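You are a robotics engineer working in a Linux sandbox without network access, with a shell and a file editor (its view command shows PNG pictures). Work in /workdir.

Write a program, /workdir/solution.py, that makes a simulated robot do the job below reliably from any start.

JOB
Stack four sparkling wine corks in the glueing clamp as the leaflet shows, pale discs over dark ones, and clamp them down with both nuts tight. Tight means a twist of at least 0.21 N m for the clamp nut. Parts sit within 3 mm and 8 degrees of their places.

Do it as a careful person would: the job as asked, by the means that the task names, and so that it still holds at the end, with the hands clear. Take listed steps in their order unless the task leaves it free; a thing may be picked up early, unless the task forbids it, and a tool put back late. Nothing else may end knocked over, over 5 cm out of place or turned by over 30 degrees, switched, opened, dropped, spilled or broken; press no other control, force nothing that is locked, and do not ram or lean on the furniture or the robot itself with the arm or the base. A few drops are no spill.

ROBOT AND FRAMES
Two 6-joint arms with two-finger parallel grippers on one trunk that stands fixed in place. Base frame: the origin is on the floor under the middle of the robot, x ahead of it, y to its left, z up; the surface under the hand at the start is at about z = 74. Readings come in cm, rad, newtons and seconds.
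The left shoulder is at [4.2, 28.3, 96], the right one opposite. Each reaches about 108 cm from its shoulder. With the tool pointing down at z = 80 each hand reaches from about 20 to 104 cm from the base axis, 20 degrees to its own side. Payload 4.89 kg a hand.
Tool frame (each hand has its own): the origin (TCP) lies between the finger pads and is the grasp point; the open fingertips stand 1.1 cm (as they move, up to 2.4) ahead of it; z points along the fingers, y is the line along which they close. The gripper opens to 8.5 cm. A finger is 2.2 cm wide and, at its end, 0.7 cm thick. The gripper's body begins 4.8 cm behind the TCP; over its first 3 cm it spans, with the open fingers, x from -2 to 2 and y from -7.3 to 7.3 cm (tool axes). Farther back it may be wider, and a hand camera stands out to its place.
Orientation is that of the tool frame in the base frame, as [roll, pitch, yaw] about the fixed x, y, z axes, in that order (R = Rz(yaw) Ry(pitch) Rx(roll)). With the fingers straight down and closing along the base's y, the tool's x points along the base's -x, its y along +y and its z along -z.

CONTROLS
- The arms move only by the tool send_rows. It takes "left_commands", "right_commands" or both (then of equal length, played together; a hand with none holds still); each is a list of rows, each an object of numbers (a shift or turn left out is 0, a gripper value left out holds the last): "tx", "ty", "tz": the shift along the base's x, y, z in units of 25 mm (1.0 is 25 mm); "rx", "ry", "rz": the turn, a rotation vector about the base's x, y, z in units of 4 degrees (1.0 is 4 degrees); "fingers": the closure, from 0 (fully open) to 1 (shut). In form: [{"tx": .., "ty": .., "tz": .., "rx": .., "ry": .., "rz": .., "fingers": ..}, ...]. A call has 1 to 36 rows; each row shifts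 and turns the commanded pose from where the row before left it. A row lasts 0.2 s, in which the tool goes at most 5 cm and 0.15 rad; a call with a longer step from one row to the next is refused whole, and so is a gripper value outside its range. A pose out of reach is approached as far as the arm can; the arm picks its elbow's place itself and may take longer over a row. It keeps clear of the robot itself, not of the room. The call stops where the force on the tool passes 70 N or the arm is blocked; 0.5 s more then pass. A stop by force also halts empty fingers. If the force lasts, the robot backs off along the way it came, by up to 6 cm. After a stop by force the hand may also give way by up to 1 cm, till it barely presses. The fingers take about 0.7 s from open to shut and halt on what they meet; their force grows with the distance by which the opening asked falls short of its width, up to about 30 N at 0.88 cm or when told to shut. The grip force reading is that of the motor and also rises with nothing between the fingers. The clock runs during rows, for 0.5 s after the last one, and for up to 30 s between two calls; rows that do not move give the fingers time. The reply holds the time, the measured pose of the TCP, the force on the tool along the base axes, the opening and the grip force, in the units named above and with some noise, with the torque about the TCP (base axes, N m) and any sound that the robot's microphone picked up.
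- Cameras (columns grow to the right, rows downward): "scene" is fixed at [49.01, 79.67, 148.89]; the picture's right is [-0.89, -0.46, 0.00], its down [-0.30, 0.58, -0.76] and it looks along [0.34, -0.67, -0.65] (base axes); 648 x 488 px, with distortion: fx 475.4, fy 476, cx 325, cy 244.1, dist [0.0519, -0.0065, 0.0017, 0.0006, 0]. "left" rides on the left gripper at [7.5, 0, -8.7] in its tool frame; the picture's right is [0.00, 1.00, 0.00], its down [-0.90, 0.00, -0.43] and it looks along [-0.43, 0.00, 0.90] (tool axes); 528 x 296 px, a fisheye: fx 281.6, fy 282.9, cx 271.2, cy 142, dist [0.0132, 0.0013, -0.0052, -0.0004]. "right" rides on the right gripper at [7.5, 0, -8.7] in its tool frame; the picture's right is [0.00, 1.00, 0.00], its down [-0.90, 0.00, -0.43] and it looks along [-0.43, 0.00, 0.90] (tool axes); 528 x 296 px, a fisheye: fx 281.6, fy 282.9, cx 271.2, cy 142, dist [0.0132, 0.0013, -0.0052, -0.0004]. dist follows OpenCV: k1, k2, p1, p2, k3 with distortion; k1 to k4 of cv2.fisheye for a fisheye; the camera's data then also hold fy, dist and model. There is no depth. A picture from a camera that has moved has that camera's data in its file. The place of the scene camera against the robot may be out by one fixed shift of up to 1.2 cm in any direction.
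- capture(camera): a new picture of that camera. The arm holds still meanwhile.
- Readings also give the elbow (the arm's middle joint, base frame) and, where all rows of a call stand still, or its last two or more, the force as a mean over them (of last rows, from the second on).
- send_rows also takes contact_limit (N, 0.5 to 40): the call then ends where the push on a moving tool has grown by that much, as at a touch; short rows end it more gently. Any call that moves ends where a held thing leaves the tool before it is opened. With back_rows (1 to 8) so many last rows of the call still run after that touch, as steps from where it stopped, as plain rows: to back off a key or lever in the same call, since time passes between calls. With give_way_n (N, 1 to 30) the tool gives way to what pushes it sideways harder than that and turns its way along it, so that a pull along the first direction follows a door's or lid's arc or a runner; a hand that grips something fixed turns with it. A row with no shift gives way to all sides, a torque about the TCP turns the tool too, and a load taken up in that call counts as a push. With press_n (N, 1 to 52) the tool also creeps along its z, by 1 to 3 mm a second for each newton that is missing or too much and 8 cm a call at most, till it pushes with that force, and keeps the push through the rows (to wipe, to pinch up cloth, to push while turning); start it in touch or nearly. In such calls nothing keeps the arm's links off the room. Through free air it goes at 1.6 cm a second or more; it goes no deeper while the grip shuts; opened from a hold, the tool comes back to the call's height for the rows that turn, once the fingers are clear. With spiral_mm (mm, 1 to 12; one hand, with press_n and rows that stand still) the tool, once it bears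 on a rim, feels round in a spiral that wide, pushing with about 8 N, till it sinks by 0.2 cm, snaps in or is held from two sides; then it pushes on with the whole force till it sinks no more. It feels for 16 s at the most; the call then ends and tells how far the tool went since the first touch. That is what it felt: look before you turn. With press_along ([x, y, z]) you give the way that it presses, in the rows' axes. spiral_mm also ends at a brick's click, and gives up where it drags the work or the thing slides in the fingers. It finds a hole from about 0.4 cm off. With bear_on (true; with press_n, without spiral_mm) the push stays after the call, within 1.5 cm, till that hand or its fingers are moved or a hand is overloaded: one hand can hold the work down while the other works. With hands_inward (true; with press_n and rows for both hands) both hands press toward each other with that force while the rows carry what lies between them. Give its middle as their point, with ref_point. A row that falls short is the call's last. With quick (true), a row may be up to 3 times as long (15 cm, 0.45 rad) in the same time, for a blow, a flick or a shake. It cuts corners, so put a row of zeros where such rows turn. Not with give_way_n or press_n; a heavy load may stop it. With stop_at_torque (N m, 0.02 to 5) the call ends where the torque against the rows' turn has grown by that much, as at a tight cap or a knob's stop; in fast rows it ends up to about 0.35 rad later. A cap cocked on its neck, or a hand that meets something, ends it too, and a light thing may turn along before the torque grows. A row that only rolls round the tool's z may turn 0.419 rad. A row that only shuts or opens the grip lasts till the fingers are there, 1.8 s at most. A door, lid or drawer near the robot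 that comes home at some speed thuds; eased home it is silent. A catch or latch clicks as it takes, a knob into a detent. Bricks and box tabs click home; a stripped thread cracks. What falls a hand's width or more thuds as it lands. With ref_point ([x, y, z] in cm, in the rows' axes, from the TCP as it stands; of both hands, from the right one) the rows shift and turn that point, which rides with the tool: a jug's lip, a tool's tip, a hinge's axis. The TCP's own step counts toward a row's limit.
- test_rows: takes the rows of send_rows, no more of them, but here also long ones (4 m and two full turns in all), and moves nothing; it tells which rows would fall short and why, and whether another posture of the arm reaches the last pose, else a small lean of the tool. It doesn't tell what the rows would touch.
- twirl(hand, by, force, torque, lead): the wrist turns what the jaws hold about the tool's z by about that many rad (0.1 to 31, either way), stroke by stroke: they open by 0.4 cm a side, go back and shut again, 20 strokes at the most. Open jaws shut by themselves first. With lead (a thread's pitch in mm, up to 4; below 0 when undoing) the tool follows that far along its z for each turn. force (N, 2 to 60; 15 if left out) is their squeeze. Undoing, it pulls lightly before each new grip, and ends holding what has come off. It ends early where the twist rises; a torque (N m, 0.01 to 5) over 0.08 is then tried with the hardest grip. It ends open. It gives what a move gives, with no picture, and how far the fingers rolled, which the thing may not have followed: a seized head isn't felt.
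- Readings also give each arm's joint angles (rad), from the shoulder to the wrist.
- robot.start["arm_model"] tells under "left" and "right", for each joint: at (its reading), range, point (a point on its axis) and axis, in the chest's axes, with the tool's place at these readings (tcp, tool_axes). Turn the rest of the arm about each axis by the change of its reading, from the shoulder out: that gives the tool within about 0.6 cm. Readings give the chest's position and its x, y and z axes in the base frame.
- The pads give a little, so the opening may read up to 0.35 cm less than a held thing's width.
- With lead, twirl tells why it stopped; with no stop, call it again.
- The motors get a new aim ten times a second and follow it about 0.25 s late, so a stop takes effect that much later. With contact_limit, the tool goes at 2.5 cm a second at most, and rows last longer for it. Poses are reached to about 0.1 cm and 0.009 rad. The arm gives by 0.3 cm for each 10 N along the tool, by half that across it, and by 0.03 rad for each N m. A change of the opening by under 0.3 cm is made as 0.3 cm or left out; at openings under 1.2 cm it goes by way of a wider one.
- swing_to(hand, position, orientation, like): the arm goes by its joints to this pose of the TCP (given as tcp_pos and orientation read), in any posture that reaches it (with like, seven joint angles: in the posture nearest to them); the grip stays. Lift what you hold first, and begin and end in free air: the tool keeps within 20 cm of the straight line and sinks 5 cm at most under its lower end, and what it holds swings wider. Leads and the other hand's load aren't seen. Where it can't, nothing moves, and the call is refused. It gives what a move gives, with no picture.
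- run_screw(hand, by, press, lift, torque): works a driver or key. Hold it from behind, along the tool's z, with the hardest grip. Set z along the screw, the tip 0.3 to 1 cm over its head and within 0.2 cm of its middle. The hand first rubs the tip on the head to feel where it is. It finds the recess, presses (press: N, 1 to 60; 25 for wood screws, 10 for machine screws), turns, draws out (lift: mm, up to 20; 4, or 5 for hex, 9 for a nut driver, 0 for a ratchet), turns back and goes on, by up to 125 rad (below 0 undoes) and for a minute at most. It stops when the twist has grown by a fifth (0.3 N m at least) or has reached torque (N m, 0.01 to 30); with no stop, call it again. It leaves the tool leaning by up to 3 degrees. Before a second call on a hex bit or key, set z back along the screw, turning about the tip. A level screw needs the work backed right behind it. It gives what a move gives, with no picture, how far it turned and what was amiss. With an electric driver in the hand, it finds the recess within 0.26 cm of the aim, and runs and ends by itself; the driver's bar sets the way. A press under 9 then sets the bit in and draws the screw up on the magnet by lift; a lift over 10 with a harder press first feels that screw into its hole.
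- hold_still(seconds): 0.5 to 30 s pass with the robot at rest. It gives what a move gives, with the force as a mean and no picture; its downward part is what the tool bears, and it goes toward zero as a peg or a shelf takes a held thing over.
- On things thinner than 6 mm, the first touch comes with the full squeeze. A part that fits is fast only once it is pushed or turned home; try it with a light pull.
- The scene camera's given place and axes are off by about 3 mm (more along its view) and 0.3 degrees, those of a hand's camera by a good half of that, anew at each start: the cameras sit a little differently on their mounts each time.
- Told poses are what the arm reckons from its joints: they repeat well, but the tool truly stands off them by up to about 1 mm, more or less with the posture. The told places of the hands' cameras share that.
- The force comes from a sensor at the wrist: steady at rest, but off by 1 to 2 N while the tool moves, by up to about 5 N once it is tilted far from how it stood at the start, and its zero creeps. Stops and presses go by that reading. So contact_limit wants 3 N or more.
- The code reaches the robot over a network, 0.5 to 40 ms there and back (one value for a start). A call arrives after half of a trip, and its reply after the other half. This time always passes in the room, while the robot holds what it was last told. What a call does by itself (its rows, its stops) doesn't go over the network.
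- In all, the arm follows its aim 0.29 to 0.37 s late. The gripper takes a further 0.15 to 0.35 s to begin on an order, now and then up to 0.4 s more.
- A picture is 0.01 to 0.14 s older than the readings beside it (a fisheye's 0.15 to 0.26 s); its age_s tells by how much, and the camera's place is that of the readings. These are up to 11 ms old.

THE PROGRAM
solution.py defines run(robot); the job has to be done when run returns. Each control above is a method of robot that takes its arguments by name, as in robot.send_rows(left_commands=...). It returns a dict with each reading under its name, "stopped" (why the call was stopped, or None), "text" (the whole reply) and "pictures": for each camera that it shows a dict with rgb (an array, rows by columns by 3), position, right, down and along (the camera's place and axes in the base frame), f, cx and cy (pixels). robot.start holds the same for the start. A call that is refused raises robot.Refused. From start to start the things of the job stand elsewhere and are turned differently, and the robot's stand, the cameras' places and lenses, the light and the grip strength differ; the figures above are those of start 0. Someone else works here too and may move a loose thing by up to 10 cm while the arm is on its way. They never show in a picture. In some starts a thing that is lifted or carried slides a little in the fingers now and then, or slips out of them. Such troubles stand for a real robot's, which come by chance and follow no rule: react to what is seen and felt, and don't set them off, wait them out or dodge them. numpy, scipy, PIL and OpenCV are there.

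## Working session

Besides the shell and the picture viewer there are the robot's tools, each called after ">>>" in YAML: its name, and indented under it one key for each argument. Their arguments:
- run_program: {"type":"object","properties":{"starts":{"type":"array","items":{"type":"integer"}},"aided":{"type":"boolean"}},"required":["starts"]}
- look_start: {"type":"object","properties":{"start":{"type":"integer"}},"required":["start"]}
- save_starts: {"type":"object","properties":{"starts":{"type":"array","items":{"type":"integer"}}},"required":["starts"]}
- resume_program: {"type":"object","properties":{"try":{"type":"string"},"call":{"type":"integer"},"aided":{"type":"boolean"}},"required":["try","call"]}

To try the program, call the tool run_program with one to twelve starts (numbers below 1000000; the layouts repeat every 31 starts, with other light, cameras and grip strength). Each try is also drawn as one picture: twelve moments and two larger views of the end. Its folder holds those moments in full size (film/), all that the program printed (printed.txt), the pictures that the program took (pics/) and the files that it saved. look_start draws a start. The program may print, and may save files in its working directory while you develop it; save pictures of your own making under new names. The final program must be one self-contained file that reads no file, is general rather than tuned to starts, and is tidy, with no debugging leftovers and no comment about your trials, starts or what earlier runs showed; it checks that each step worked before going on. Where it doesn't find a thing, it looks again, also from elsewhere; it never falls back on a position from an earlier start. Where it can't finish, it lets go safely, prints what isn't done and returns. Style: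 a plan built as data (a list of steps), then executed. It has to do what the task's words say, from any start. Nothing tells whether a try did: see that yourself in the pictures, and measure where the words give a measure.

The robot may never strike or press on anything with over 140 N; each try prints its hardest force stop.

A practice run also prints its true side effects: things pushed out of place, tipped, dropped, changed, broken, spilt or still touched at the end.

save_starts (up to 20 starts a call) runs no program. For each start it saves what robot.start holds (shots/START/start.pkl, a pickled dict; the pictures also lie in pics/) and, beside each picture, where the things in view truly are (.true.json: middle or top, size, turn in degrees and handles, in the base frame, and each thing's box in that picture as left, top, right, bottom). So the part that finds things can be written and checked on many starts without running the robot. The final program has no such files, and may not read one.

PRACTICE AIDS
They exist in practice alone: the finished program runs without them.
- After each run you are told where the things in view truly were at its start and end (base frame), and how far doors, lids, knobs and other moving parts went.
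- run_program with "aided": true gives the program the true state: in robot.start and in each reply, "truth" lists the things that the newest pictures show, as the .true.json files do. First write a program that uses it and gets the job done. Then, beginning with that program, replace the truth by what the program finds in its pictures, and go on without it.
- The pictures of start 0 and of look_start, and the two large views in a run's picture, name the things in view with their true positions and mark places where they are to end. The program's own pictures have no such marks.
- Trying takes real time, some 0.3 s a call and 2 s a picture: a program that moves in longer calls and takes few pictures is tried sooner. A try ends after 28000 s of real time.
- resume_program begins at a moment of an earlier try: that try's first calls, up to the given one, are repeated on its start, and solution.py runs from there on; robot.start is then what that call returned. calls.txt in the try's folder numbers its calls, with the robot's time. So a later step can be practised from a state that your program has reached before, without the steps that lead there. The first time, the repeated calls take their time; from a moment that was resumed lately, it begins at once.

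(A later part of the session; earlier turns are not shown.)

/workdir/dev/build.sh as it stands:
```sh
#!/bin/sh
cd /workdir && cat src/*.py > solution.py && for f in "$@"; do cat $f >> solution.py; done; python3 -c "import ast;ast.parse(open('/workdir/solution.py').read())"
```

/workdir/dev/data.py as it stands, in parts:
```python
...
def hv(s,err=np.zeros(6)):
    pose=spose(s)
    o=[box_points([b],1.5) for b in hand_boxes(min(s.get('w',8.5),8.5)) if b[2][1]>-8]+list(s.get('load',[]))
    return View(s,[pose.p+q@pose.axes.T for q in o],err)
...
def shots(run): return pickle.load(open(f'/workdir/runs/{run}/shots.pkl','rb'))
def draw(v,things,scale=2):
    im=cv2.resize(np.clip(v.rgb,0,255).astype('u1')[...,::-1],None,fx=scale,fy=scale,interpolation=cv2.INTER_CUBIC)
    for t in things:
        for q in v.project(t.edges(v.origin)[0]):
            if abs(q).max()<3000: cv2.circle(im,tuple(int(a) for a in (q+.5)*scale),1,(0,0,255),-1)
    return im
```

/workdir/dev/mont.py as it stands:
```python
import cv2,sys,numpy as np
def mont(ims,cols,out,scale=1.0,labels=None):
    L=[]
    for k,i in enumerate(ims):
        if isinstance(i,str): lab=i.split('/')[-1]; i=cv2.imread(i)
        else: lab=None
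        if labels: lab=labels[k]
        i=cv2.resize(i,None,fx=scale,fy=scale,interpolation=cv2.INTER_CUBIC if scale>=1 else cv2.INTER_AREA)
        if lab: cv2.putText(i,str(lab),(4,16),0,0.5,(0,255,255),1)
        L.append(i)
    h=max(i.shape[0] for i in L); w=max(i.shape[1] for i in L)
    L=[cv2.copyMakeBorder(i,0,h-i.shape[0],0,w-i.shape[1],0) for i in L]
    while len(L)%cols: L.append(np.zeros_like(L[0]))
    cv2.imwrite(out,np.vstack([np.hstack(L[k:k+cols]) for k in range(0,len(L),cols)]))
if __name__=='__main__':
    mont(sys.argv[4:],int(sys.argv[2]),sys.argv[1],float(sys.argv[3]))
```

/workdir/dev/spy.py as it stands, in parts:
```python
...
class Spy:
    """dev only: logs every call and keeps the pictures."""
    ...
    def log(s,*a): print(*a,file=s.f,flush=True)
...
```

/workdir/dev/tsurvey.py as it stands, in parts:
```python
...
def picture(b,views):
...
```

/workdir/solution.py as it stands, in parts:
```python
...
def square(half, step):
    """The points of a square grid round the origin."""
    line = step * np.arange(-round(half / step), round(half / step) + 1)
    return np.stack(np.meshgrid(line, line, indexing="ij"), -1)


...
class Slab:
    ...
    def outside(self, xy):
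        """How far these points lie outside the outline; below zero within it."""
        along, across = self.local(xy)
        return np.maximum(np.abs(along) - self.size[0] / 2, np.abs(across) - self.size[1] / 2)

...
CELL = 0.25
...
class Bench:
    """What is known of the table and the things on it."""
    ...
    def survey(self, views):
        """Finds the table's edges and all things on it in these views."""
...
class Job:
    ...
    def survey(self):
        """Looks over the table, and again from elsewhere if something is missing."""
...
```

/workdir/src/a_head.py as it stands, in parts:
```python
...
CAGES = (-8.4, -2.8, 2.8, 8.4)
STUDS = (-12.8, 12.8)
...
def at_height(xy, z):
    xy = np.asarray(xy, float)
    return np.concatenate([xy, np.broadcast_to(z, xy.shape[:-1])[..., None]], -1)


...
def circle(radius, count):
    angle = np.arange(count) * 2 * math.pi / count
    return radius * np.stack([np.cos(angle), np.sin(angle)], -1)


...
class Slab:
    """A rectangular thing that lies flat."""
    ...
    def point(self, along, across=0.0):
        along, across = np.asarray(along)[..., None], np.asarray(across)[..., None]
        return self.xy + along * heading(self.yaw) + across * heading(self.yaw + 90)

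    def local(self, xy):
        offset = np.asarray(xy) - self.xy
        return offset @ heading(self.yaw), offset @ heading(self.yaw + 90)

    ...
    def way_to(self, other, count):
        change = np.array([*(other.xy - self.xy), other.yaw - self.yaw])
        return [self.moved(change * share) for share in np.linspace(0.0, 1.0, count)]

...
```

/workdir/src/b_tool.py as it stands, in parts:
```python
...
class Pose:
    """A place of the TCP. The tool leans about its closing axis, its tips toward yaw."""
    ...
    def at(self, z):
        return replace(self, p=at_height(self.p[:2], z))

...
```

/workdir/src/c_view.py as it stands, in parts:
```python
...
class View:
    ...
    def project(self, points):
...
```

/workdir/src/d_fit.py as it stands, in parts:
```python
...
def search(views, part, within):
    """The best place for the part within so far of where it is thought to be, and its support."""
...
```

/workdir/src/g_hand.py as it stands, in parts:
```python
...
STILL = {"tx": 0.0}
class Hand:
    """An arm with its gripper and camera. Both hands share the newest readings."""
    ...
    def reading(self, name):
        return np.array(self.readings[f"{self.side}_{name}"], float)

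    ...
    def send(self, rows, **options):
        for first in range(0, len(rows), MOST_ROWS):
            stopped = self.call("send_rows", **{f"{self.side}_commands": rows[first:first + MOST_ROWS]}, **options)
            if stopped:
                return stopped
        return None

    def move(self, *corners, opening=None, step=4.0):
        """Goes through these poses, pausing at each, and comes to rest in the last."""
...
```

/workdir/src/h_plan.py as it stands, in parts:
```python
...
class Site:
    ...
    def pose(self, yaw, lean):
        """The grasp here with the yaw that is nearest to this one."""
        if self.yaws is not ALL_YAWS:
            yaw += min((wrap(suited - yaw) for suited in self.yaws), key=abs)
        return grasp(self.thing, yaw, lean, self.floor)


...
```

```bash
cd /workdir; grep -v "shot\|travel\|move<" runs/018_start0/log.txt | cut -c1-170 | sed -n 1,110p
```

```text
STEP find the clamp and the parts call 0
nopickle Can't pickle <class '<run_path>.Bench'>: import of module '<run_path>' failed
STEP calibrate the left camera call 16
nopickle Can't pickle <class '<run_path>.Bench'>: import of module '<run_path>' failed
NOTE calibrated left 0.86 [-0.02  0.13  0.13 -0.    0.   -0.  ]
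STEP calibrate the right camera call 25
nopickle Can't pickle <class '<run_path>.Bench'>: import of module '<run_path>' failed
NOTE calibrated right 0.7 [ 0.08 -0.13  0.15 -0.   -0.    0.  ]
STEP bring the clamp within reach call 34
nopickle Can't pickle <class '<run_path>.Bench'>: import of module '<run_path>' failed
STEP put a body into cage 1 call 34
nopickle Can't pickle <class '<run_path>.Bench'>: import of module '<run_path>' failed
NOTE slab base 1 0.96 [77.91 15.12] 88.62 [-0.03 -0.17]
NOTE part body 0.77 1.0 0.93 [ 0.09 -0.13]
  #40 t82.4 l feel<take<fetch<install 15r contact_limit=6.0 [84.26, 50.24, 78.19] y89.8 l0.2 F[-0.1, -0.9, 0.0] w4.08
  #41 t83.6 l grip<hold<take<fetch 1r  [84.26, 50.23, 78.19] y89.8 l0.2 F[0.1, -0.8, 0.1] w3.04
NOTE slab base 2 0.93 [77.9  15.12] 88.7 [-0.02 -0.  ]
  #45 t92.8 l feel<install<perform<perform_ 18r contact_limit=6.0 [78.07, 23.55, 79.18] y88.5 l-0.0 F[0.3, -0.4, 0.5] w3.04
NOTE short body 0.07
  #46 t94.0 l grip<release<install<perform 1r  [78.07, 23.55, 79.18] y89.0 l0.0 F[0.6, 0.0, 0.0] w4.11
NOTE part body 0.56 1.0 0.69 [0.03 0.03]
STEP put a body into cage 2 call 48
NOTE part body 0.7 1.0 0.78 [0.17 0.06]
  #51 t101.7 l feel<take<fetch<install 15r contact_limit=6.0 [77.48, 50.43, 78.18] y89.8 l0.1 F[0.6, -0.4, -0.1] w4.11
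  #52 t102.9 l grip<hold<take<fetch 1r  [77.49, 50.43, 78.19] y89.8 l0.1 F[0.9, -0.4, 0.1] w3.04
NOTE slab base 2 0.95 [77.9  15.12] 88.62 [0. 0.]
  #56 t110.2 l feel<install<perform<perform_ 18r contact_limit=6.0 [77.94, 17.99, 84.41] y88.9 l0.1 F[-0.7, -0.1, 1.1] w3.04 STOP stopped in row 7 (left hand): the force 
  #57 t111.5 l feel<install<perform<perform_ 15r contact_limit=6.0 [77.96, 17.98, 84.44] y88.4 l0.2 F[-2.1, 1.9, 1.5] w3.04 STOP stopped in row 3 (left hand): the force o
NOTE short body 5.31
TROUBLE the body does not go in
  #60 t120.0 l feel<set_down<let_go<recover 13r contact_limit=6.0 [77.42, 50.45, 78.21] y90.4 l0.2 F[-0.6, -0.3, 1.5] w3.04
  #61 t121.2 l grip<release<set_down<let_go 1r  [77.42, 50.45, 78.21] y90.4 l0.2 F[-0.4, -0.5, 0.4] w4.11
  #63 t123.8 r grip<let_go<recover<perform 1r  [51.94, -26.08, 101.92] y-0.4 l0.2 F[-0.7, -0.5, -0.3] w4.61
NOTE slab base 1 0.96 [77.98 15.16] 88.62 [ 0.11 -0.03]
NOTE part body 0.7 1.0 0.9 [ 0.05 -0.04]
  #84 t165.8 l feel<take<fetch<install 16r contact_limit=6.0 [77.37, 50.42, 78.07] y90.0 l-0.1 F[-0.5, -0.5, 0.2] w4.11
  #85 t167.0 l grip<hold<take<fetch 1r  [77.37, 50.41, 78.08] y90.5 l0.4 F[-0.3, -0.7, 0.4] w3.04
NOTE slab base 2 0.67 [77.94 15.16] 88.63 [-0.04  0.  ]
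  #89 t174.3 l feel<install<perform<perform_ 18r contact_limit=6.0 [78.01, 17.98, 84.37] y88.5 l-0.0 F[-0.5, 0.0, 1.1] w3.04 STOP stopped in row 7 (left hand): the force 
  #90 t175.6 l feel<install<perform<perform_ 15r contact_limit=6.0 [77.98, 17.91, 84.42] y88.5 l0.3 F[-1.5, 0.8, 0.9] w3.04 STOP stopped in row 3 (left hand): the force o
NOTE short body 5.29
TROUBLE the body does not go in
  #93 t184.3 l feel<set_down<let_go<recover 14r contact_limit=6.0 [77.33, 50.39, 78.21] y90.0 l0.2 F[0.3, 0.1, 0.5] w3.04
  #94 t185.5 l grip<release<set_down<let_go 1r  [77.33, 50.39, 78.21] y90.0 l0.2 F[0.6, 0.0, 0.2] w4.11
NOTE slab base 1 0.95 [77.91 15.16] 88.58 [ 0.04 -0.01]
NOTE part body 0.8 1.0 0.94 [ 0.11 -0.01]
  #116 t228.0 l feel<take<fetch<install 15r contact_limit=6.0 [77.4, 50.31, 78.16] y-89.7 l0.0 F[0.4, -0.2, -0.2] w4.08
  #117 t229.2 l grip<hold<take<fetch 1r  [77.4, 50.31, 78.16] y-89.7 l0.0 F[0.5, -0.1, 0.0] w3.04
NOTE slab base 2 0.94 [77.9  15.16] 88.67 [-0.01 -0.  ]
  #121 t236.5 l feel<install<perform<perform_ 18r contact_limit=6.0 [77.99, 17.87, 84.47] y-91.6 l-0.1 F[-1.1, -0.5, 2.5] w3.04 STOP stopped in row 7 (left hand): the for
  #122 t239.3 l feel<install<perform<perform_ 15r contact_limit=6.0 [77.93, 17.88, 81.43] y-91.1 l-0.0 F[-0.6, -1.8, 0.2] w3.04 STOP stopped in row 11 (left hand): the fo
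  #123 t241.1 l feel<install<perform<perform_ 7r contact_limit=6.0 [77.93, 17.91, 80.34] y-91.6 l0.0 F[-0.8, -0.8, -0.6] w3.04 STOP stopped in row 6 (left hand): the forc
  #124 t242.7 l feel<install<perform<perform_ 5r contact_limit=6.0 [77.95, 17.9, 79.27] y-91.1 l0.1 F[-2.8, -1.3, 2.4] w3.04
NOTE short body 0.14
  #125 t244.3 l grip<release<install<perform 1r  [77.95, 17.89, 79.29] y-91.1 l0.1 F[0.4, -0.7, 0.7] w4.11
NOTE part body 0.62 1.0 0.63 [0.01 0.04]
STEP put a body into cage 3 call 127
NOTE part body 0.73 1.0 0.97 [0.06 0.06]
  #130 t256.6 l feel<take<fetch<install 15r contact_limit=6.0 [84.01, 43.03, 78.14] y89.7 l0.0 F[0.1, 0.1, 0.6] w4.11
  #131 t258.0 l grip<hold<take<fetch 1r  [84.02, 43.03, 78.15] y90.2 l0.0 F[0.3, -0.1, 1.0] w3.04
NOTE slab base 2 0.94 [77.89 15.16] 88.41 [-0.01  0.  ]
  #135 t267.4 l feel<install<perform<perform_ 18r contact_limit=6.0 [77.78, 12.37, 79.18] y88.3 l0.1 F[1.1, -1.2, 0.2] w3.04
NOTE short body 0.07
  #136 t268.6 l grip<release<install<perform 1r  [77.77, 12.37, 79.18] y88.3 l-0.3 F[0.8, -0.8, 0.1] w4.11
NOTE part body 0.6 1.0 0.72 [-0.    0.01]
STEP put a body into cage 4 call 138
NOTE part body 0.78 1.0 0.91 [0.12 0.08]
  #141 t280.7 l feel<take<fetch<install 16r contact_limit=6.0 [77.28, 43.2, 78.11] y-90.3 l0.2 F[0.1, -0.5, 0.1] w4.11
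  #142 t281.9 l grip<hold<take<fetch 1r  [77.28, 43.2, 78.12] y-90.3 l0.2 F[0.3, -0.5, 0.3] w3.04
NOTE slab base 2 0.93 [77.89 15.16] 88.4 [-0. -0.]
  #146 t291.7 l feel<install<perform<perform_ 18r contact_limit=6.0 [77.61, 6.75, 79.21] y-91.6 l0.1 F[-0.2, 0.1, -0.2] w3.04
NOTE short body 0.09
  #147 t292.9 l grip<release<install<perform 1r  [77.6, 6.75, 79.22] y-91.6 l0.1 F[0.0, 0.1, -0.2] w4.11
NOTE part body 0.52 1.0 0.71 [-0.02  0.01]
STEP put a dark disc into cage 1 call 149
nopickle Can't pickle <class '<run_path>.Bench'>: import of module '<run_path>' failed
NOTE part dark disc 0.77 1.0 0.77 [-0.01  0.  ]
  #152 t305.1 l feel<take<fetch<install 14r contact_limit=6.0 [75.97, -13.73, 77.36] y90.0 l-0.0 F[-0.2, -0.3, 0.8] w4.11
  #153 t306.8 l grip<hold<take<fetch 1r  [75.98, -13.73, 77.37] y90.0 l-0.3 F[0.1, 0.0, 1.1] w3.04
NOTE slab base 2 0.92 [77.89 15.16] 88.69 [0.01 0.  ]
  #157 t314.8 l feel<install<perform<perform_ 9r contact_limit=6.0 [78.08, 23.62, 81.21] y88.5 l-0.0 F[0.2, -0.4, 0.5] w3.04 STOP stopped in row 9 (left hand): the force 
  #158 t316.1 l feel<install<perform<perform_ 3r contact_limit=6.0 [78.07, 23.62, 81.16] y89.0 l0.2 F[-0.4, 0.1, 0.4] w3.04 STOP stopped in row 3 (left hand): the force o
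NOTE short dark disc 0.53
  #159 t317.3 l grip<release<install<perform 1r  [78.12, 23.53, 81.16] y89.0 l0.2 F[0.1, -0.1, 0.2] w4.11
NOTE part dark disc 0.39 1.0 0.64 [-0.    0.07]
STEP put a dark disc into cage 2 call 161
NOTE part dark disc 0.8 1.0 0.74 [-0.03  0.03]
  #164 t328.1 l feel<take<fetch<install 14r contact_limit=6.0 [77.31, -18.98, 77.59] y-50.2 l10.2 F[0.5, -0.5, 0.8] w4.11
  #165 t329.5 l grip<hold<take<fetch 1r  [77.31, -18.99, 77.61] y-49.7 l9.7 F[0.0, -0.7, 1.4] w3.08
NOTE slab base 2 0.83 [77.89 15.14] 88.67 [-0.   -0.02]
  #169 t337.0 l feel<install<perform<perform_ 9r contact_limit=6.0 [77.96, 18.22, 82.43] y-91.5 l10.2 F[-2.0, -0.3, 0.9] w3.08 STOP stopped in row 7 (left hand): the forc
  #170 t339.0 l feel<install<perform<perform_ 6r contact_limit=6.0 [77.94, 18.22, 81.19] y-91.6 l10.0 F[-1.1, -0.4, 0.1] w3.08 STOP stopped in row 6 (left hand): the forc
  #171 t340.4 l feel<install<perform<perform_ 3r contact_limit=6.0 [77.94, 18.22, 81.18] y-91.6 l10.0 F[-1.3, 0.0, 0.7] w3.08 STOP stopped in row 3 (left hand): the force
NOTE short dark disc 0.4
  #172 t341.6 l grip<release<install<perform 1r  [77.98, 18.12, 81.2] y-91.6 l10.0 F[-0.9, -0.9, -0.1] w4.23
NOTE part dark disc 0.51 1.0 0.68 [ 0.   -0.02]
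STEP put a dark disc into cage 3 call 174
NOTE slab base 1 0.86 [77.97 15.25] 88.57 [0.07 0.11]
NOTE part dark disc 0.73 1.0 0.75 [-0.12  0.07]
  #180 t358.0 r feel<take<fetch<install 14r contact_limit=6.0 [78.89, -24.54, 77.44] y89.9 l0.2 F[0.1, -0.9, 0.1] w4.08
  #181 t359.2 r grip<hold<take<fetch 1r  [78.89, -24.54, 77.45] y89.9 l0.2 F[0.2, -0.8, 0.2] w3.04
NOTE slab base 2 0.81 [77.93 15.25] 88.37 [-0.04 -0.  ]
  #185 t367.2 r feel<install<perform<perform_ 9r contact_limit=6.0 [77.8, 12.48, 81.16] y88.5 l0.1 F[-0.3, -0.7, 0.3] w3.04 STOP stopped in row 9 (right hand): the force 
  #186 t368.5 r feel<install<perform<perform_ 3r contact_limit=6.0 [77.81, 12.47, 81.13] y88.5 l0.1 F[-0.4, -0.8, 0.6] w3.04 STOP stopped in row 3 (right hand): the force
NOTE short dark disc 0.5
  #187 t369.7 r grip<release<install<perform 1r  [77.87, 12.5, 81.09] y88.5 l0.1 F[0.5, -1.4, -0.1] w4.11
NOTE part dark disc 0.47 1.0 0.71 [ 0.03 -0.07]
STEP put a dark disc into cage 4 call 189
NOTE part dark disc 0.81 1.0 0.75 [-0.05  0.07]
  #192 t381.6 r feel<take<fetch<install 14r contact_limit=6.0 [80.27, -29.9, 77.42] y-90.2 l-0.3 F[-0.2, -1.3, 0.0] w4.11
```

```bash
cd /workdir && cat > dev/sum.py <<'EOF'
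import sys,re
def summ(run,only=None):
    out=[]; cur=''
    for l in open(f'/workdir/runs/{run}/log.txt'):
        l=l.rstrip()
        if l.startswith('STEP'):
            out.append(cur); w=l[5:].replace('put a ','').replace(' into cage ','').replace(' call ','@').replace(' disc',''); cur=w+': '
        elif l.startswith('NOTE slab'):
            m=re.match(r'NOTE slab (\w+) (\d) ([\d.]+) (\[.*?\]) ([-\d.]+) (\[.*\])',l); cur+=f"{m[1][:3]}{m[2]}({m[3]},{m[5]}) "
        elif l.startswith('NOTE part'):
            m=re.match(r'NOTE part (\D+) ([\d.]+) ([\d.]+) ([\d.]+) \[(.*)\]',l); d=sum(float(x)**2 for x in m[5].split())**.5
            cur+=f"P({m[2]},{m[3]},{m[4]},d{d:.2f}) "
        elif l.startswith('NOTE'): cur+=l[5:].replace('  ',' ')+' '
        elif l.startswith('TROUBLE'): cur+='**'+l[8:]+'** '
        elif 'feel<install' in l or ('STOP' in l and 'twirl' not in l and 'touch' not in l):
            m=re.search(r'\[([\d.-]+), ([\d.-]+), ([\d.-]+)\] y\S+ l(\S+) F\[(.*?)\]',l)
            cur+=f"<{l.split()[2]}{float(m[4]):.0f} {'' if 'feel<install' in l else l.split()[3][:14]+' '}{m[3]}{'S' if 'STOP' in l else ''}> "
        elif 'rolled' in l:
            cur+=f"T({re.search(r'by=([-0-9.]+)',l)[1][:4]},{l.split('rolled ')[1][:5]},{'TQ' if 'twist' in l else 'STOP' if 'STOP' in l else '-'}) "
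    out.append(cur)
    return [o for o in out if o and (not only or re.search(only,o))]
if __name__=='__main__':
    only=sys.argv[1] if sys.argv[1]!='-' else None
    for r in sys.argv[2:]: print('==',r); print('\n'.join(summ(r,only)))
EOF
python3 dev/sum.py - 018_start0 018_start1 | cut -c1-420
```

```text
== 018_start0
find the clamp and the parts@0: 
calibrate the left camera@16: calibrated left 0.86 [-0.02 0.13 0.13 -0.  0.  -0. ] 
calibrate the right camera@25: calibrated right 0.7 [ 0.08 -0.13 0.15 -0.  -0.  0. ] 
bring the clamp within reach@34: 
body1@34: bas1(0.96,88.62) P(0.77,1.0,0.93,d0.16) bas2(0.93,88.7) <l-0 79.18> short body 0.07 P(0.56,1.0,0.69,d0.04) 
body2@48: P(0.7,1.0,0.78,d0.18) bas2(0.95,88.62) <l0 84.41S> <l0 84.44S> short body 5.31 **the body does not go in** bas1(0.96,88.62) P(0.7,1.0,0.9,d0.06) bas2(0.67,88.63) <l-0 84.37S> <l0 84.42S> short body 5.29 **the body does not go in** bas1(0.95,88.58) P(0.8,1.0,0.94,d0.11) bas2(0.94,88.67) <l-0 84.47S> <l-0 81.43S> <l0 80.34S> <l0 79.27> short body 0.14 P(0.62,1.0,0.63,d0.04) 
body3@127: P(0.73,1.0,0.97,d0.08) bas2(0.94,88.41) <l0 79.18> short body 0.07 P(0.6,1.0,0.72,d0.01) 
body4@138: P(0.78,1.0,0.91,d0.14) bas2(0.93,88.4) <l0 79.21> short body 0.09 P(0.52,1.0,0.71,d0.02) 
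dark1@149: P(0.77,1.0,0.77,d0.01) bas2(0.92,88.69) <l-0 81.21S> <l0 81.16S> short dark disc 0.53 P(0.39,1.0,0.64,d0.07) 
dark2@161: P(0.8,1.0,0.74,d0.04) bas2(0.83,88.67) <l10 82.43S> <l10 81.19S> <l10 81.18S> short dark disc 0.4 P(0.51,1.0,0.68,d0.02) 
dark3@174: bas1(0.86,88.57) P(0.73,1.0,0.75,d0.14) bas2(0.81,88.37) <r0 81.16S> <r0 81.13S> short dark disc 0.5 P(0.47,1.0,0.71,d0.08) 
dark4@189: P(0.81,1.0,0.75,d0.09) bas2(0.86,88.45) <r0 82.26S> <r-0 82.3S> short dark disc 1.67 **the dark disc does not go in** bas1(0.89,88.58) P(0.75,1.0,0.72,d0.09) bas2(0.84,88.47) <r0 82.35S> <r-0 82.35S> short dark disc 1.72 **the dark disc does not go in** bas1(0.89,88.6) P(0.76,1.0,0.75,d0.04) bas2(0.76,88.37) <r0 81.18S> <r-0 81.17S> short dark disc 0.54 P(0.45,1.0,0.6,d0.03) 
pale1@266: bas1(0.91,88.69) P(0.91,1.0,0.78,d0.08) bas2(0.76,88.75) <l-0 81.8S> <l-0 81.82S> short pale disc 0.59 P(0.79,1.0,0.78,d0.05) 
pale2@281: P(0.9,1.0,0.74,d0.01) bas2(0.91,88.79) <l0 81.85S> <l0 81.83S> short pale disc 0.61 P(0.73,1.0,0.72,d0.11) 
pale3@293: P(0.87,1.0,0.72,d0.09) bas2(0.79,88.46) <r10 82.41S> <r10 82.45S> short pale disc 1.07 P(0.73,1.0,0.78,d0.02) 
pale4@306: P(0.9,1.0,0.75,d0.09) bas2(0.86,88.44) <r-0 82.28S> <r-0 82.3S> short pale disc 1.07 P(0.76,1.0,0.72,d0.05) 
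pad1@318: P(0.68,1.0,0.57,d0.07) bas2(0.9,88.77) <l10 84.17S> <l10 84.19S> short pad 0.51 P(0.62,1.0,0.6,d0.29) 
pad2@331: P(0.5,1.0,0.57,d0.21) bas2(0.88,88.64) <r34 84.31S> <r34 84.32S> short pad 0.57 P(0.55,1.0,0.7,d0.37) 
pad3@344: P(0.65,1.0,0.57,d0.20) bas2(0.86,88.61) <r10 83.64> short pad 0.19 P(0.58,1.0,0.59,d0.11) 
pad4@355: P(0.79,1.0,0.66,d0.20) bas2(0.85,88.42) <r-0 83.48> short pad 0.11 P(0.66,1.0,0.6,d0.03) 
keep the clamp within reach@366: 
lay the bar on the pads@366: bar1(1.0,82.04) bar2(0.84,82.0) bas2(0.55,88.72) <l-0 85.15> short bar 0.05 
set a nut on stud 1@379: P(0.83,1.0,0.83,d0.08) bas2(0.4,88.79) <l-0 86.85S> short nut 0.13 P(0.7,1.0,0.69,d0.05) 
start nut 1 on its thread@390: bas2(0.53,88.66) T(12.0,12.00,-) bas2(0.54,88.58) gap 12.8 85.62 0.45 
set a nut on stud 2@405: P(0.83,1.0,0.8,d0.13) bas2(0.85,88.54) <l-0 87.03S> short nut 0.13 P(0.72,1.0,0.72,d0.13) 
start nut 2 on its thread@416: bas2(0.47,88.56) T(12.0,12.00,-) bas2(0.48,88.58) gap -12.8 85.75 0.59 **the nut has not taken the thread** **the base is not to be seen** **the base is not to be seen** **the base is not to be seen** **the base is not to be seen** 
== 018_start1
find the clamp and the parts@0: 
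calibrate the left camera@16: calibrated left 0.82 [-0.17 0.12 0.3 -0.01 0.  0. ] 
calibrate the right camera@25: calibrated right 0.7 [ 0.08 0.25 -0.49 -0.  -0.  0.01] 
bring the clamp within reach@34: 
body1@34: bas1(0.88,85.27) P(0.77,1.0,0.97,d0.39) bas2(0.86,85.47) <l-0 79.21> short body 0.08 P(0.55,1.0,0.63,d0.04) 
body2@48: P(0.74,1.0,0.93,d0.31) bas2(0.89,85.4) <l0 79.18> short body 0.08 P(0.6,1.0,0.68,d0.03) 
body3@59: P(0.79,1.0,0.94,d0.27) bas2(0.78,85.03) <l-0 82.41S> <l0 79.81S> <l-0 79.19> short body 0.07 P(0.58,1.0,0.69,d0.06) 
body4@72: P(0.13,0.0,0.01,d0.67) **the body is not where it should be** bas1(0.91,85.02) P(0.78,1.0,0.94,d0.04) bas2(0.89,84.96) <l0 79.15> short body 0.06 P(0.48,1.0,0.59,d0.06) 
dark1@106: bas1(0.9,85.56) P(0.82,1.0,0.77,d0.11) bas2(0.92,85.58) <r10 81.2S> <r10 81.19S> short dark disc 0.41 P(0.42,1.0,0.68,d0.01) 
dark2@121: P(0.83,1.0,0.75,d0.11) bas2(0.82,85.51) <r-0 82.42S> <r0 82.43S> short dark disc 1.8 **the dark disc does not go in** bas1(0.87,85.51) P(0.83,1.0,0.76,d0.13) bas2(0.81,85.51) <r-0 82.26S> <r0 82.3S> short dark disc 1.67 **the dark disc does not go in** bas1(0.87,85.53) P(0.84,1.0,0.74,d0.08) bas2(0.73,85.45) <r-0 81.21S> <r0 81.21S> short dark disc 0.58 P(0.49,1.0,0.74,d0.01) 
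dark3@198: P(0.81,1.0,0.74,d0.18) bas2(0.74,85.31) <r-0 82.38S> <r0 82.07S> <r-0 81.79S> <r0 81.25S> <r-0 81.25S> short dark disc 0.62 P(0.49,1.0,0.7,d0.04) 
dark4@213: P(0.82,1.0,0.74,d0.16) bas2(0.75,85.26) <r0 81.21S> <r0 81.24S> short dark disc 0.61 P(0.54,1.0,0.66,d0.05) 
pale1@225: P(0.88,1.0,0.81,d0.13) bas2(0.84,85.49) <r10 82.43S> <r10 82.39S> short pale disc 1.01 P(0.7,1.0,0.71,d0.11) 
pale2@237: P(0.9,1.0,0.74,d0.02) bas2(0.82,85.48) <r0 82.34S> <r-0 81.83S> <r0 81.86S> short pale disc 0.63 P(0.75,1.0,0.75,d0.01) 
pale3@250: P(0.91,1.0,0.78,d0.02) bas2(0.73,85.27) <r-0 82.33S> <r0 82.38S> short pale disc 1.15 **the pale disc does not go in** bas1(0.74,85.51) P(0.92,1.0,0.78,d0.14) bas2(0.7,85.49) <r0 81.83S> <r0 81.85S> short pale disc 0.62 P(0.74,1.0,0.74,d0.03) 
pale4@294: P(0.92,1.0,0.76,d0.12) bas2(0.62,85.19) <r-0 81.83S> <r0 81.83S> short pale disc 0.6 P(0.71,1.0,0.8,d0.08) 
pad1@306: bas1(0.77,85.25) P(0.8,1.0,0.66,d0.16) bas2(0.71,85.48) <l0 83.59> short pad 0.08 P(0.58,1.0,0.64,d0.02) 
pad2@320: P(0.61,1.0,0.49,d0.09) bas2(0.74,85.59) <r20 83.75> short pad 0.1 P(0.56,1.0,0.59,d0.25) 
pad3@332: P(0.77,1.0,0.67,d0.13) bas2(0.57,85.45) <r0 83.55> short pad 0.12 P(0.58,1.0,0.55,d0.09) 
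pad4@343: P(0.58,1.0,0.66,d0.26) bas2(0.68,85.0) <l0 83.59> short pad 0.1 P(0.58,1.0,0.46,d0.11) 
keep the clamp within reach@355: 
lay the bar on the pads@355: bar1(1.0,90.87) bar2(0.98,90.88) bas2(0.7,85.29) <l-0 85.29> short bar 0.17 
set a nut on stud 1@367: P(0.87,1.0,0.84,d0.08) bas2(0.39,85.29) <l-0 87.01S> short nut 0.08 P(0.76,1.0,0.73,d0.01) 
start nut 1 on its thread@378: bas2(0.54,85.28) T(12.0,12.00,-) bas2(0.54,85.21) gap 12.8 85.71 0.57 **the nut has not taken the thread** **the base is not to be seen** **the base is not to be seen** **the base is not to be seen** **the base is not to be seen** 
```

```bash
cd /workdir && sh dev/build.sh && grep -n "shot" runs/018_start0/log.txt | sed -n 16,24p && cat > tmp/t.py <<'EOF'
import sys; sys.path.insert(0,'dev')
from data import *
S=shots('018_start0')
base=Slab('base',np.array([77.9,15.12]),88.62)
ims=[]
for k in (15,20):
    s=S[k]; v=hv(s,s['err']); im=draw(v,[base],3)
    for a in CAGES:
        for sg in itertools.product((-1,1),repeat=2):
            xy=base.point(a+sg[0]*1.56,sg[1]*.98)
            for z in (75.3,77,79,80.6,81.2):
                q=v.project(at_height(xy,z)); cv2.circle(im,tuple(int(a) for a in (q+.5)*3),2,(0,255,255),-1)
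    for a in STUDS:
        for z in(75,80,85):
            q=v.project(at_height(base.point(a),z)); cv2.circle(im,tuple(int(a) for a in (q+.5)*3),2,(255,0,255),-1)
    ims.append(im)
mont(ims,1,'tmp/a.png',0.8)
EOF
python3 tmp/t.py
```

```text
49:  #37 shot 15 left look<sight<sight_base<fetch
52:  #39 shot 16 left look<part_below<take<fetch
58:  #44 shot 17 left look<base_below<install<perform
64:  #48 shot 18 left look<part_below<install<perform
68:  #50 shot 19 left look<part_below<take<fetch
74:  #55 shot 20 left look<base_below<install<perform
87:  #65 shot 21 left look<survey<recover<perform
89:  #67 shot 22 left look<survey<recover<perform
91:  #69 shot 23 left look<survey<recover<perform
```

View /workdir/tmp/a.png

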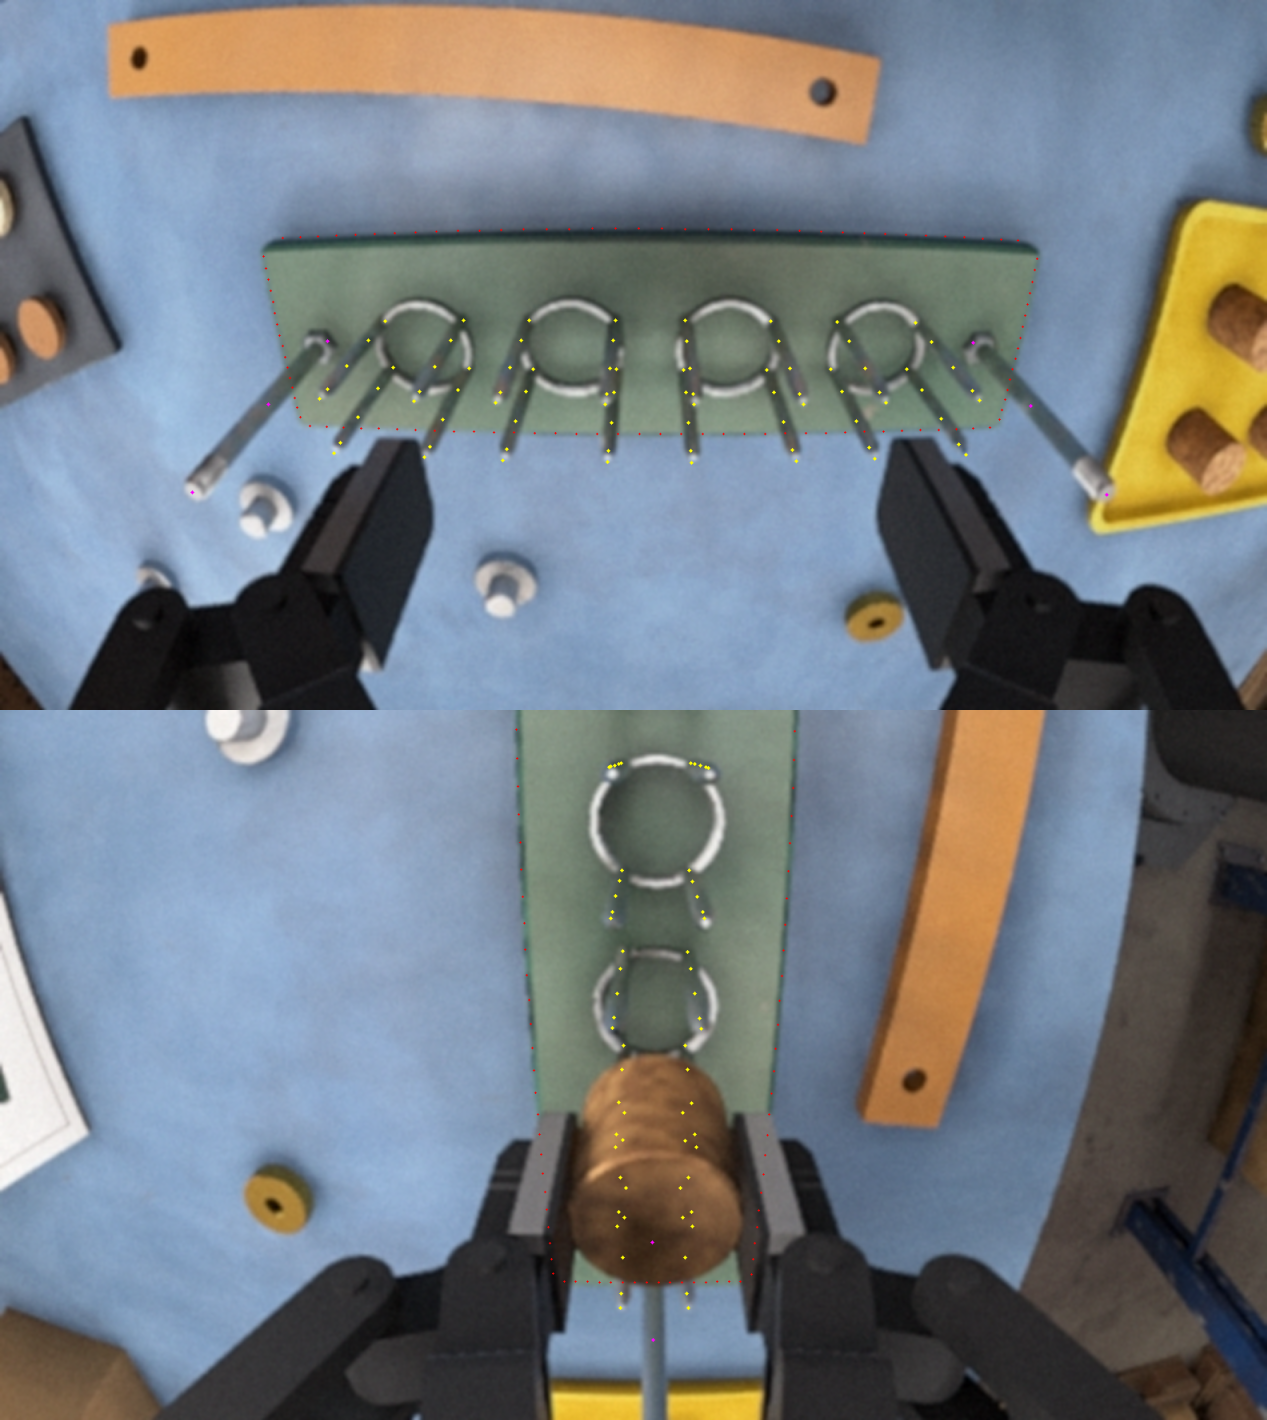

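```bash
cd /workdir && cat > tmp/e11.py <<'EOF'


def note(*a): pass
def run(robot):
    robot=Spy(robot); robot.start=dict(robot.start); robot.start.setdefault('arm_model',{s:{'point':[[6,y,0]]} for s,y in(('left',42),('right',-42))})
    h=Hand(robot,'left',dict(robot.start)); base=Slab('base',np.array([77.9,15.17]),88.62)
    def show(t):
        b=[x for x in robot.truth if x['name']=='clamp base'] if robot.truth else []
        print(t,np.array(base.local(h.pose.p[:2]))-[2.8,0],round(h.pose.p[2],2),'F',h.reading('contact_force')-f0,'y%.1f l%.1f'%(h.pose.yaw,h.pose.lean),(h.readings['stopped'] or '')[:40],b and (b[0]['centre'][:2],b[0]['yaw']))
    for mode in 'DABC':
        for off in((0.2,0),(-0.2,0),(0,0.25)):
            g=Pose(at_height(base.point(2.8+off[0],off[1]),79.2),88.62)
            h.move(h.pose.at(86.4),g.at(88),g.at(86.4)); f0=h.reading('contact_force')
            rows=lambda:h.rows(h.pose.way_to(g,.4))
            if mode=='A': h.send(rows(),contact_limit=16)
            if mode=='B': h.send(rows(),give_way_n=3,contact_limit=16)
            if mode in'CD':
                h.send(rows(),contact_limit=6)
                if mode=='C':
                    show('  first'); h.send([STILL]*3,press_n=9,spiral_mm=3,press_along=[0,0,-1])
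                    print('  ',[l for l in h.readings['text'].split('\n') if not l.startswith(('left','right','chest','clock'))])
            show(f'{mode}{off}')
    h.move(h.pose.at(86.4))
EOF
sh dev/build.sh dev/spy.py tmp/e11.py; sed -n 52,60p runs/018_start0/calls.txt | cut -c1-150
```

```text
52 102.9 s send_rows
53 104.3 s send_rows
54 108.2 s send_rows
55 108.2 s capture
56 110.2 s send_rows
57 111.5 s send_rows
58 113.1 s send_rows
59 116.7 s send_rows
60 120.0 s send_rows
```

>>> resume_program:
  try: "018_start0"
  call: 54
  aided: true

```text
start 0: the program ran to its end; ended at 190 s after 28 calls; force stops 0; side effects: glue body is still touched; picture: runs/019_start0/film.png
truly, at the start (base frame, cm): clamp base middle [77.8, 15.3, 79.5], turned 89.0 degrees; cork body middle [84.0, 43.1, 76.2], turned -91.0 degrees; dark cork disc middle [75.9, -13.7, 76.1], turned -75.0 degrees; pale cork disc middle [69.8, -15.3, 76.1], turned -75.0 degrees; press pad middle [93.6, -15.2, 75.2], turned 124.0 degrees; cork body middle [84.2, 50.3, 76.2], turned -91.0 degrees; dark cork disc middle [77.4, -19.1, 76.1], turned -75.0 degrees; pale cork disc middle [71.2, -20.7, 76.1], turned -75.0 degrees; press pad middle [78.5, -43.7, 75.2], turned -112.0 degrees; cork body middle [77.2, 43.3, 76.2], turned -91.0 degrees; dark cork disc middle [78.8, -24.5, 76.1], turned -75.0 degrees; pale cork disc middle [72.6, -26.2, 76.1], turned -75.0 degrees; press pad middle [90.5, 8.1, 75.2], turned 135.0 degrees; cork body middle [77.4, 50.5, 76.2], turned -91.0 degrees; dark cork disc middle [80.2, -29.9, 76.1], turned -75.0 degrees; pale cork disc middle [74.0, -31.6, 76.1], turned -75.0 degrees
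truly, at the end (base frame, cm): clamp base middle [77.7, 15.3, 79.5], turned 89.0 degrees; cork body middle [84.0, 43.1, 76.2], turned -91.0 degrees; dark cork disc middle [75.9, -13.7, 76.1], turned -75.0 degrees; pale cork disc middle [69.8, -15.3, 76.1], turned -75.0 degrees; press pad middle [93.6, -15.2, 75.2], turned 124.0 degrees; cork body middle [77.9, 23.6, 77.2], turned -92.0 degrees; dark cork disc middle [77.4, -19.1, 76.1], turned -75.0 degrees; pale cork disc middle [71.2, -20.7, 76.1], turned -75.0 degrees; press pad middle [78.5, -43.7, 75.2], turned -112.0 degrees; cork body middle [77.2, 43.3, 76.2], turned -91.0 degrees; dark cork disc middle [78.8, -24.5, 76.1], turned -75.0 degrees; pale cork disc middle [72.6, -26.2, 76.1], turned -75.0 degrees; press pad middle [90.5, 8.1, 75.2], turned 135.0 degrees; cork body middle [77.7, 18.1, 84.4], turned -91.0 degrees; dark cork disc middle [80.2, -29.9, 76.1], turned -75.0 degrees; pale cork disc middle [74.0, -31.6, 76.1], turned -75.0 degrees
D(0.2, 0) [0.11 0.09] 84.37 F [ 1.6 -4.2 -1.6] y88.9 l-0.2 stopped in row 8 (left hand): the force  ([77.8, 15.3], 89.0)
D(-0.2, 0) [-0.02 -0.01] 84.52 F [-1.9  2.4  0.6] y88.5 l0.6 stopped in row 8 (left hand): the force  ([77.8, 15.3], 89.0)
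D(0, 0.25) [0.04 0.17] 84.53 F [2. 2. 0.] y88.5 l-0.4 stopped in row 7 (left hand): the force  ([77.8, 15.3], 89.0)
A(0.2, 0) [0.09 0.08] 79.24 F [ 0.9 -6.5  3.2] y88.4 l-0.1  ([77.8, 15.3], 89.0)
A(-0.2, 0) [0.1  0.09] 79.24 F [-4.8  7.4  3.4] y89.0 l0.5  ([77.8, 15.3], 89.0)
A(0, 0.25) [-0.01  0.09] 79.28 F [6.4 2.4 2.5] y88.5 l0.3  ([77.8, 15.3], 88.0)
B(0.2, 0) [-0.01  0.16] 79.28 F [-0.5 -0.4  2.9] y88.9 l-0.2  ([77.7, 15.3], 89.0)
B(-0.2, 0) [-0.02  0.04] 84.63 F [-1.4  0.1  0.4] y88.4 l0.1 stopped in row 8 (left hand): the force  ([77.7, 15.3], 89.0)
B(0, 0.25) [0.02 0.16] 79.24 F [-1.5  0.6  1.6] y88.9 l-0.1  ([77.7, 15.3], 89.0)
  first [0.18 0.03] 84.92 F [ 0.1 -0.9  0. ] y88.4 l-0.2 stopped in row 6 (left hand): the force  ([77.7, 15.3], 89.0)
   ['the left tool went since the first touch: [-0.03, -0.03, -5.32]', 'stopped in row 3 (left hand): it sank and bears again, or is held from two sides; the commanded pose is now the measured one']
C(0.2, 0) [0.02 0.13] 79.25 F [-0.5 -0.3  1. ] y88.4 l-0.1 stopped in row 3 (left hand): it sank an ([77.7, 15.3], 89.0)
  first [-0.21 -0.07] 84.94 F [ 0.6 -0.8  0.9] y88.4 l-0.2 stopped in row 6 (left hand): the force  ([77.7, 15.3], 89.0)
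   ['the left tool went since the first touch: [-0.22, 0.2, -5.7]', 'stopped in row 3 (left hand): it sank and bears again, or is held from two sides; the commanded pose is now the measured one']
C(-0.2, 0) [-0.01  0.19] 79.25 F [-0.1 -0.2  1. ] y88.7 l0.3 stopped in row 3 (left hand): it sank an ([77.7, 15.3], 89.0)
  first [0.02 0.16] 79.27 F [ 0.2 -0.6  1.3] y88.7 l-0.4  ([77.7, 15.3], 89.0)
   ['the left tool went since the first touch: [-0.07, 0.0, -0.02]', 'stopped in row 3 (left hand): it sank and bears again, or is held from two sides; the commanded pose is now the measured one']
C(0, 0.25) [0.01 0.23] 79.23 F [ 1.2 -1.   1.5] y89.3 l-0.3 stopped in row 3 (left hand): it sank an ([77.7, 15.3], 89.0)
```

```bash
cd /workdir; sh dev/build.sh; cat > tmp/t.py <<'EOF'
import sys; sys.path.insert(0,'dev')
from data import *
import solution
from tsurvey import picture
ims=[]
for run in('018_start0','018_start1'):
    S=[s for s in shots(run) if 'survey' in s['name']]
    for first in(0,len(S)-14-14*3-7,len(S)-14):
        V=[hv(s,s['err']) for s in S[first:first+7]]
        b=Bench(); b.bar_on=first==len(S)-14
        ms=solution.match_slab
        def spy(kind,l,bare):
            patch=square(17.0,2*CELL); best=-1
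            for yaw in range(0,180,4):
                o=Slab(kind,np.zeros(2),yaw).outside(patch)
                sc=sum(cv2.filter2D(np.float32(i[::2,::2]),-1,np.float32(m/m.sum()),borderType=cv2.BORDER_CONSTANT) for i,m in((l,o<0),(bare,np.abs(o-1)<.7)))-1
                best=max(best,sc.max())
            print(kind,round(best,2),end='; '); return ms(kind,l,bare)
        solution.match_slab=spy; b.survey(V); solution.match_slab=ms; print(len(b.parts))
        ims.append(picture(b,V))
mont(ims,3,'tmp/a.png',0.9)
EOF
python3 tmp/t.py
```

```text
base 0.89; cork tray 0.78; bar 0.88; disc tray 0.93; 18
base 0.62; cork tray 0.94; bar 0.88; disc tray 0.92; 16
base 0.17; cork tray 0.89; disc tray 0.95; 5
base 0.86; cork tray 0.74; bar 0.89; disc tray 0.9; 18
base 0.62; cork tray 0.93; bar 0.86; disc tray 0.93; 14
base 0.12; cork tray 0.89; disc tray 0.94; 3
```

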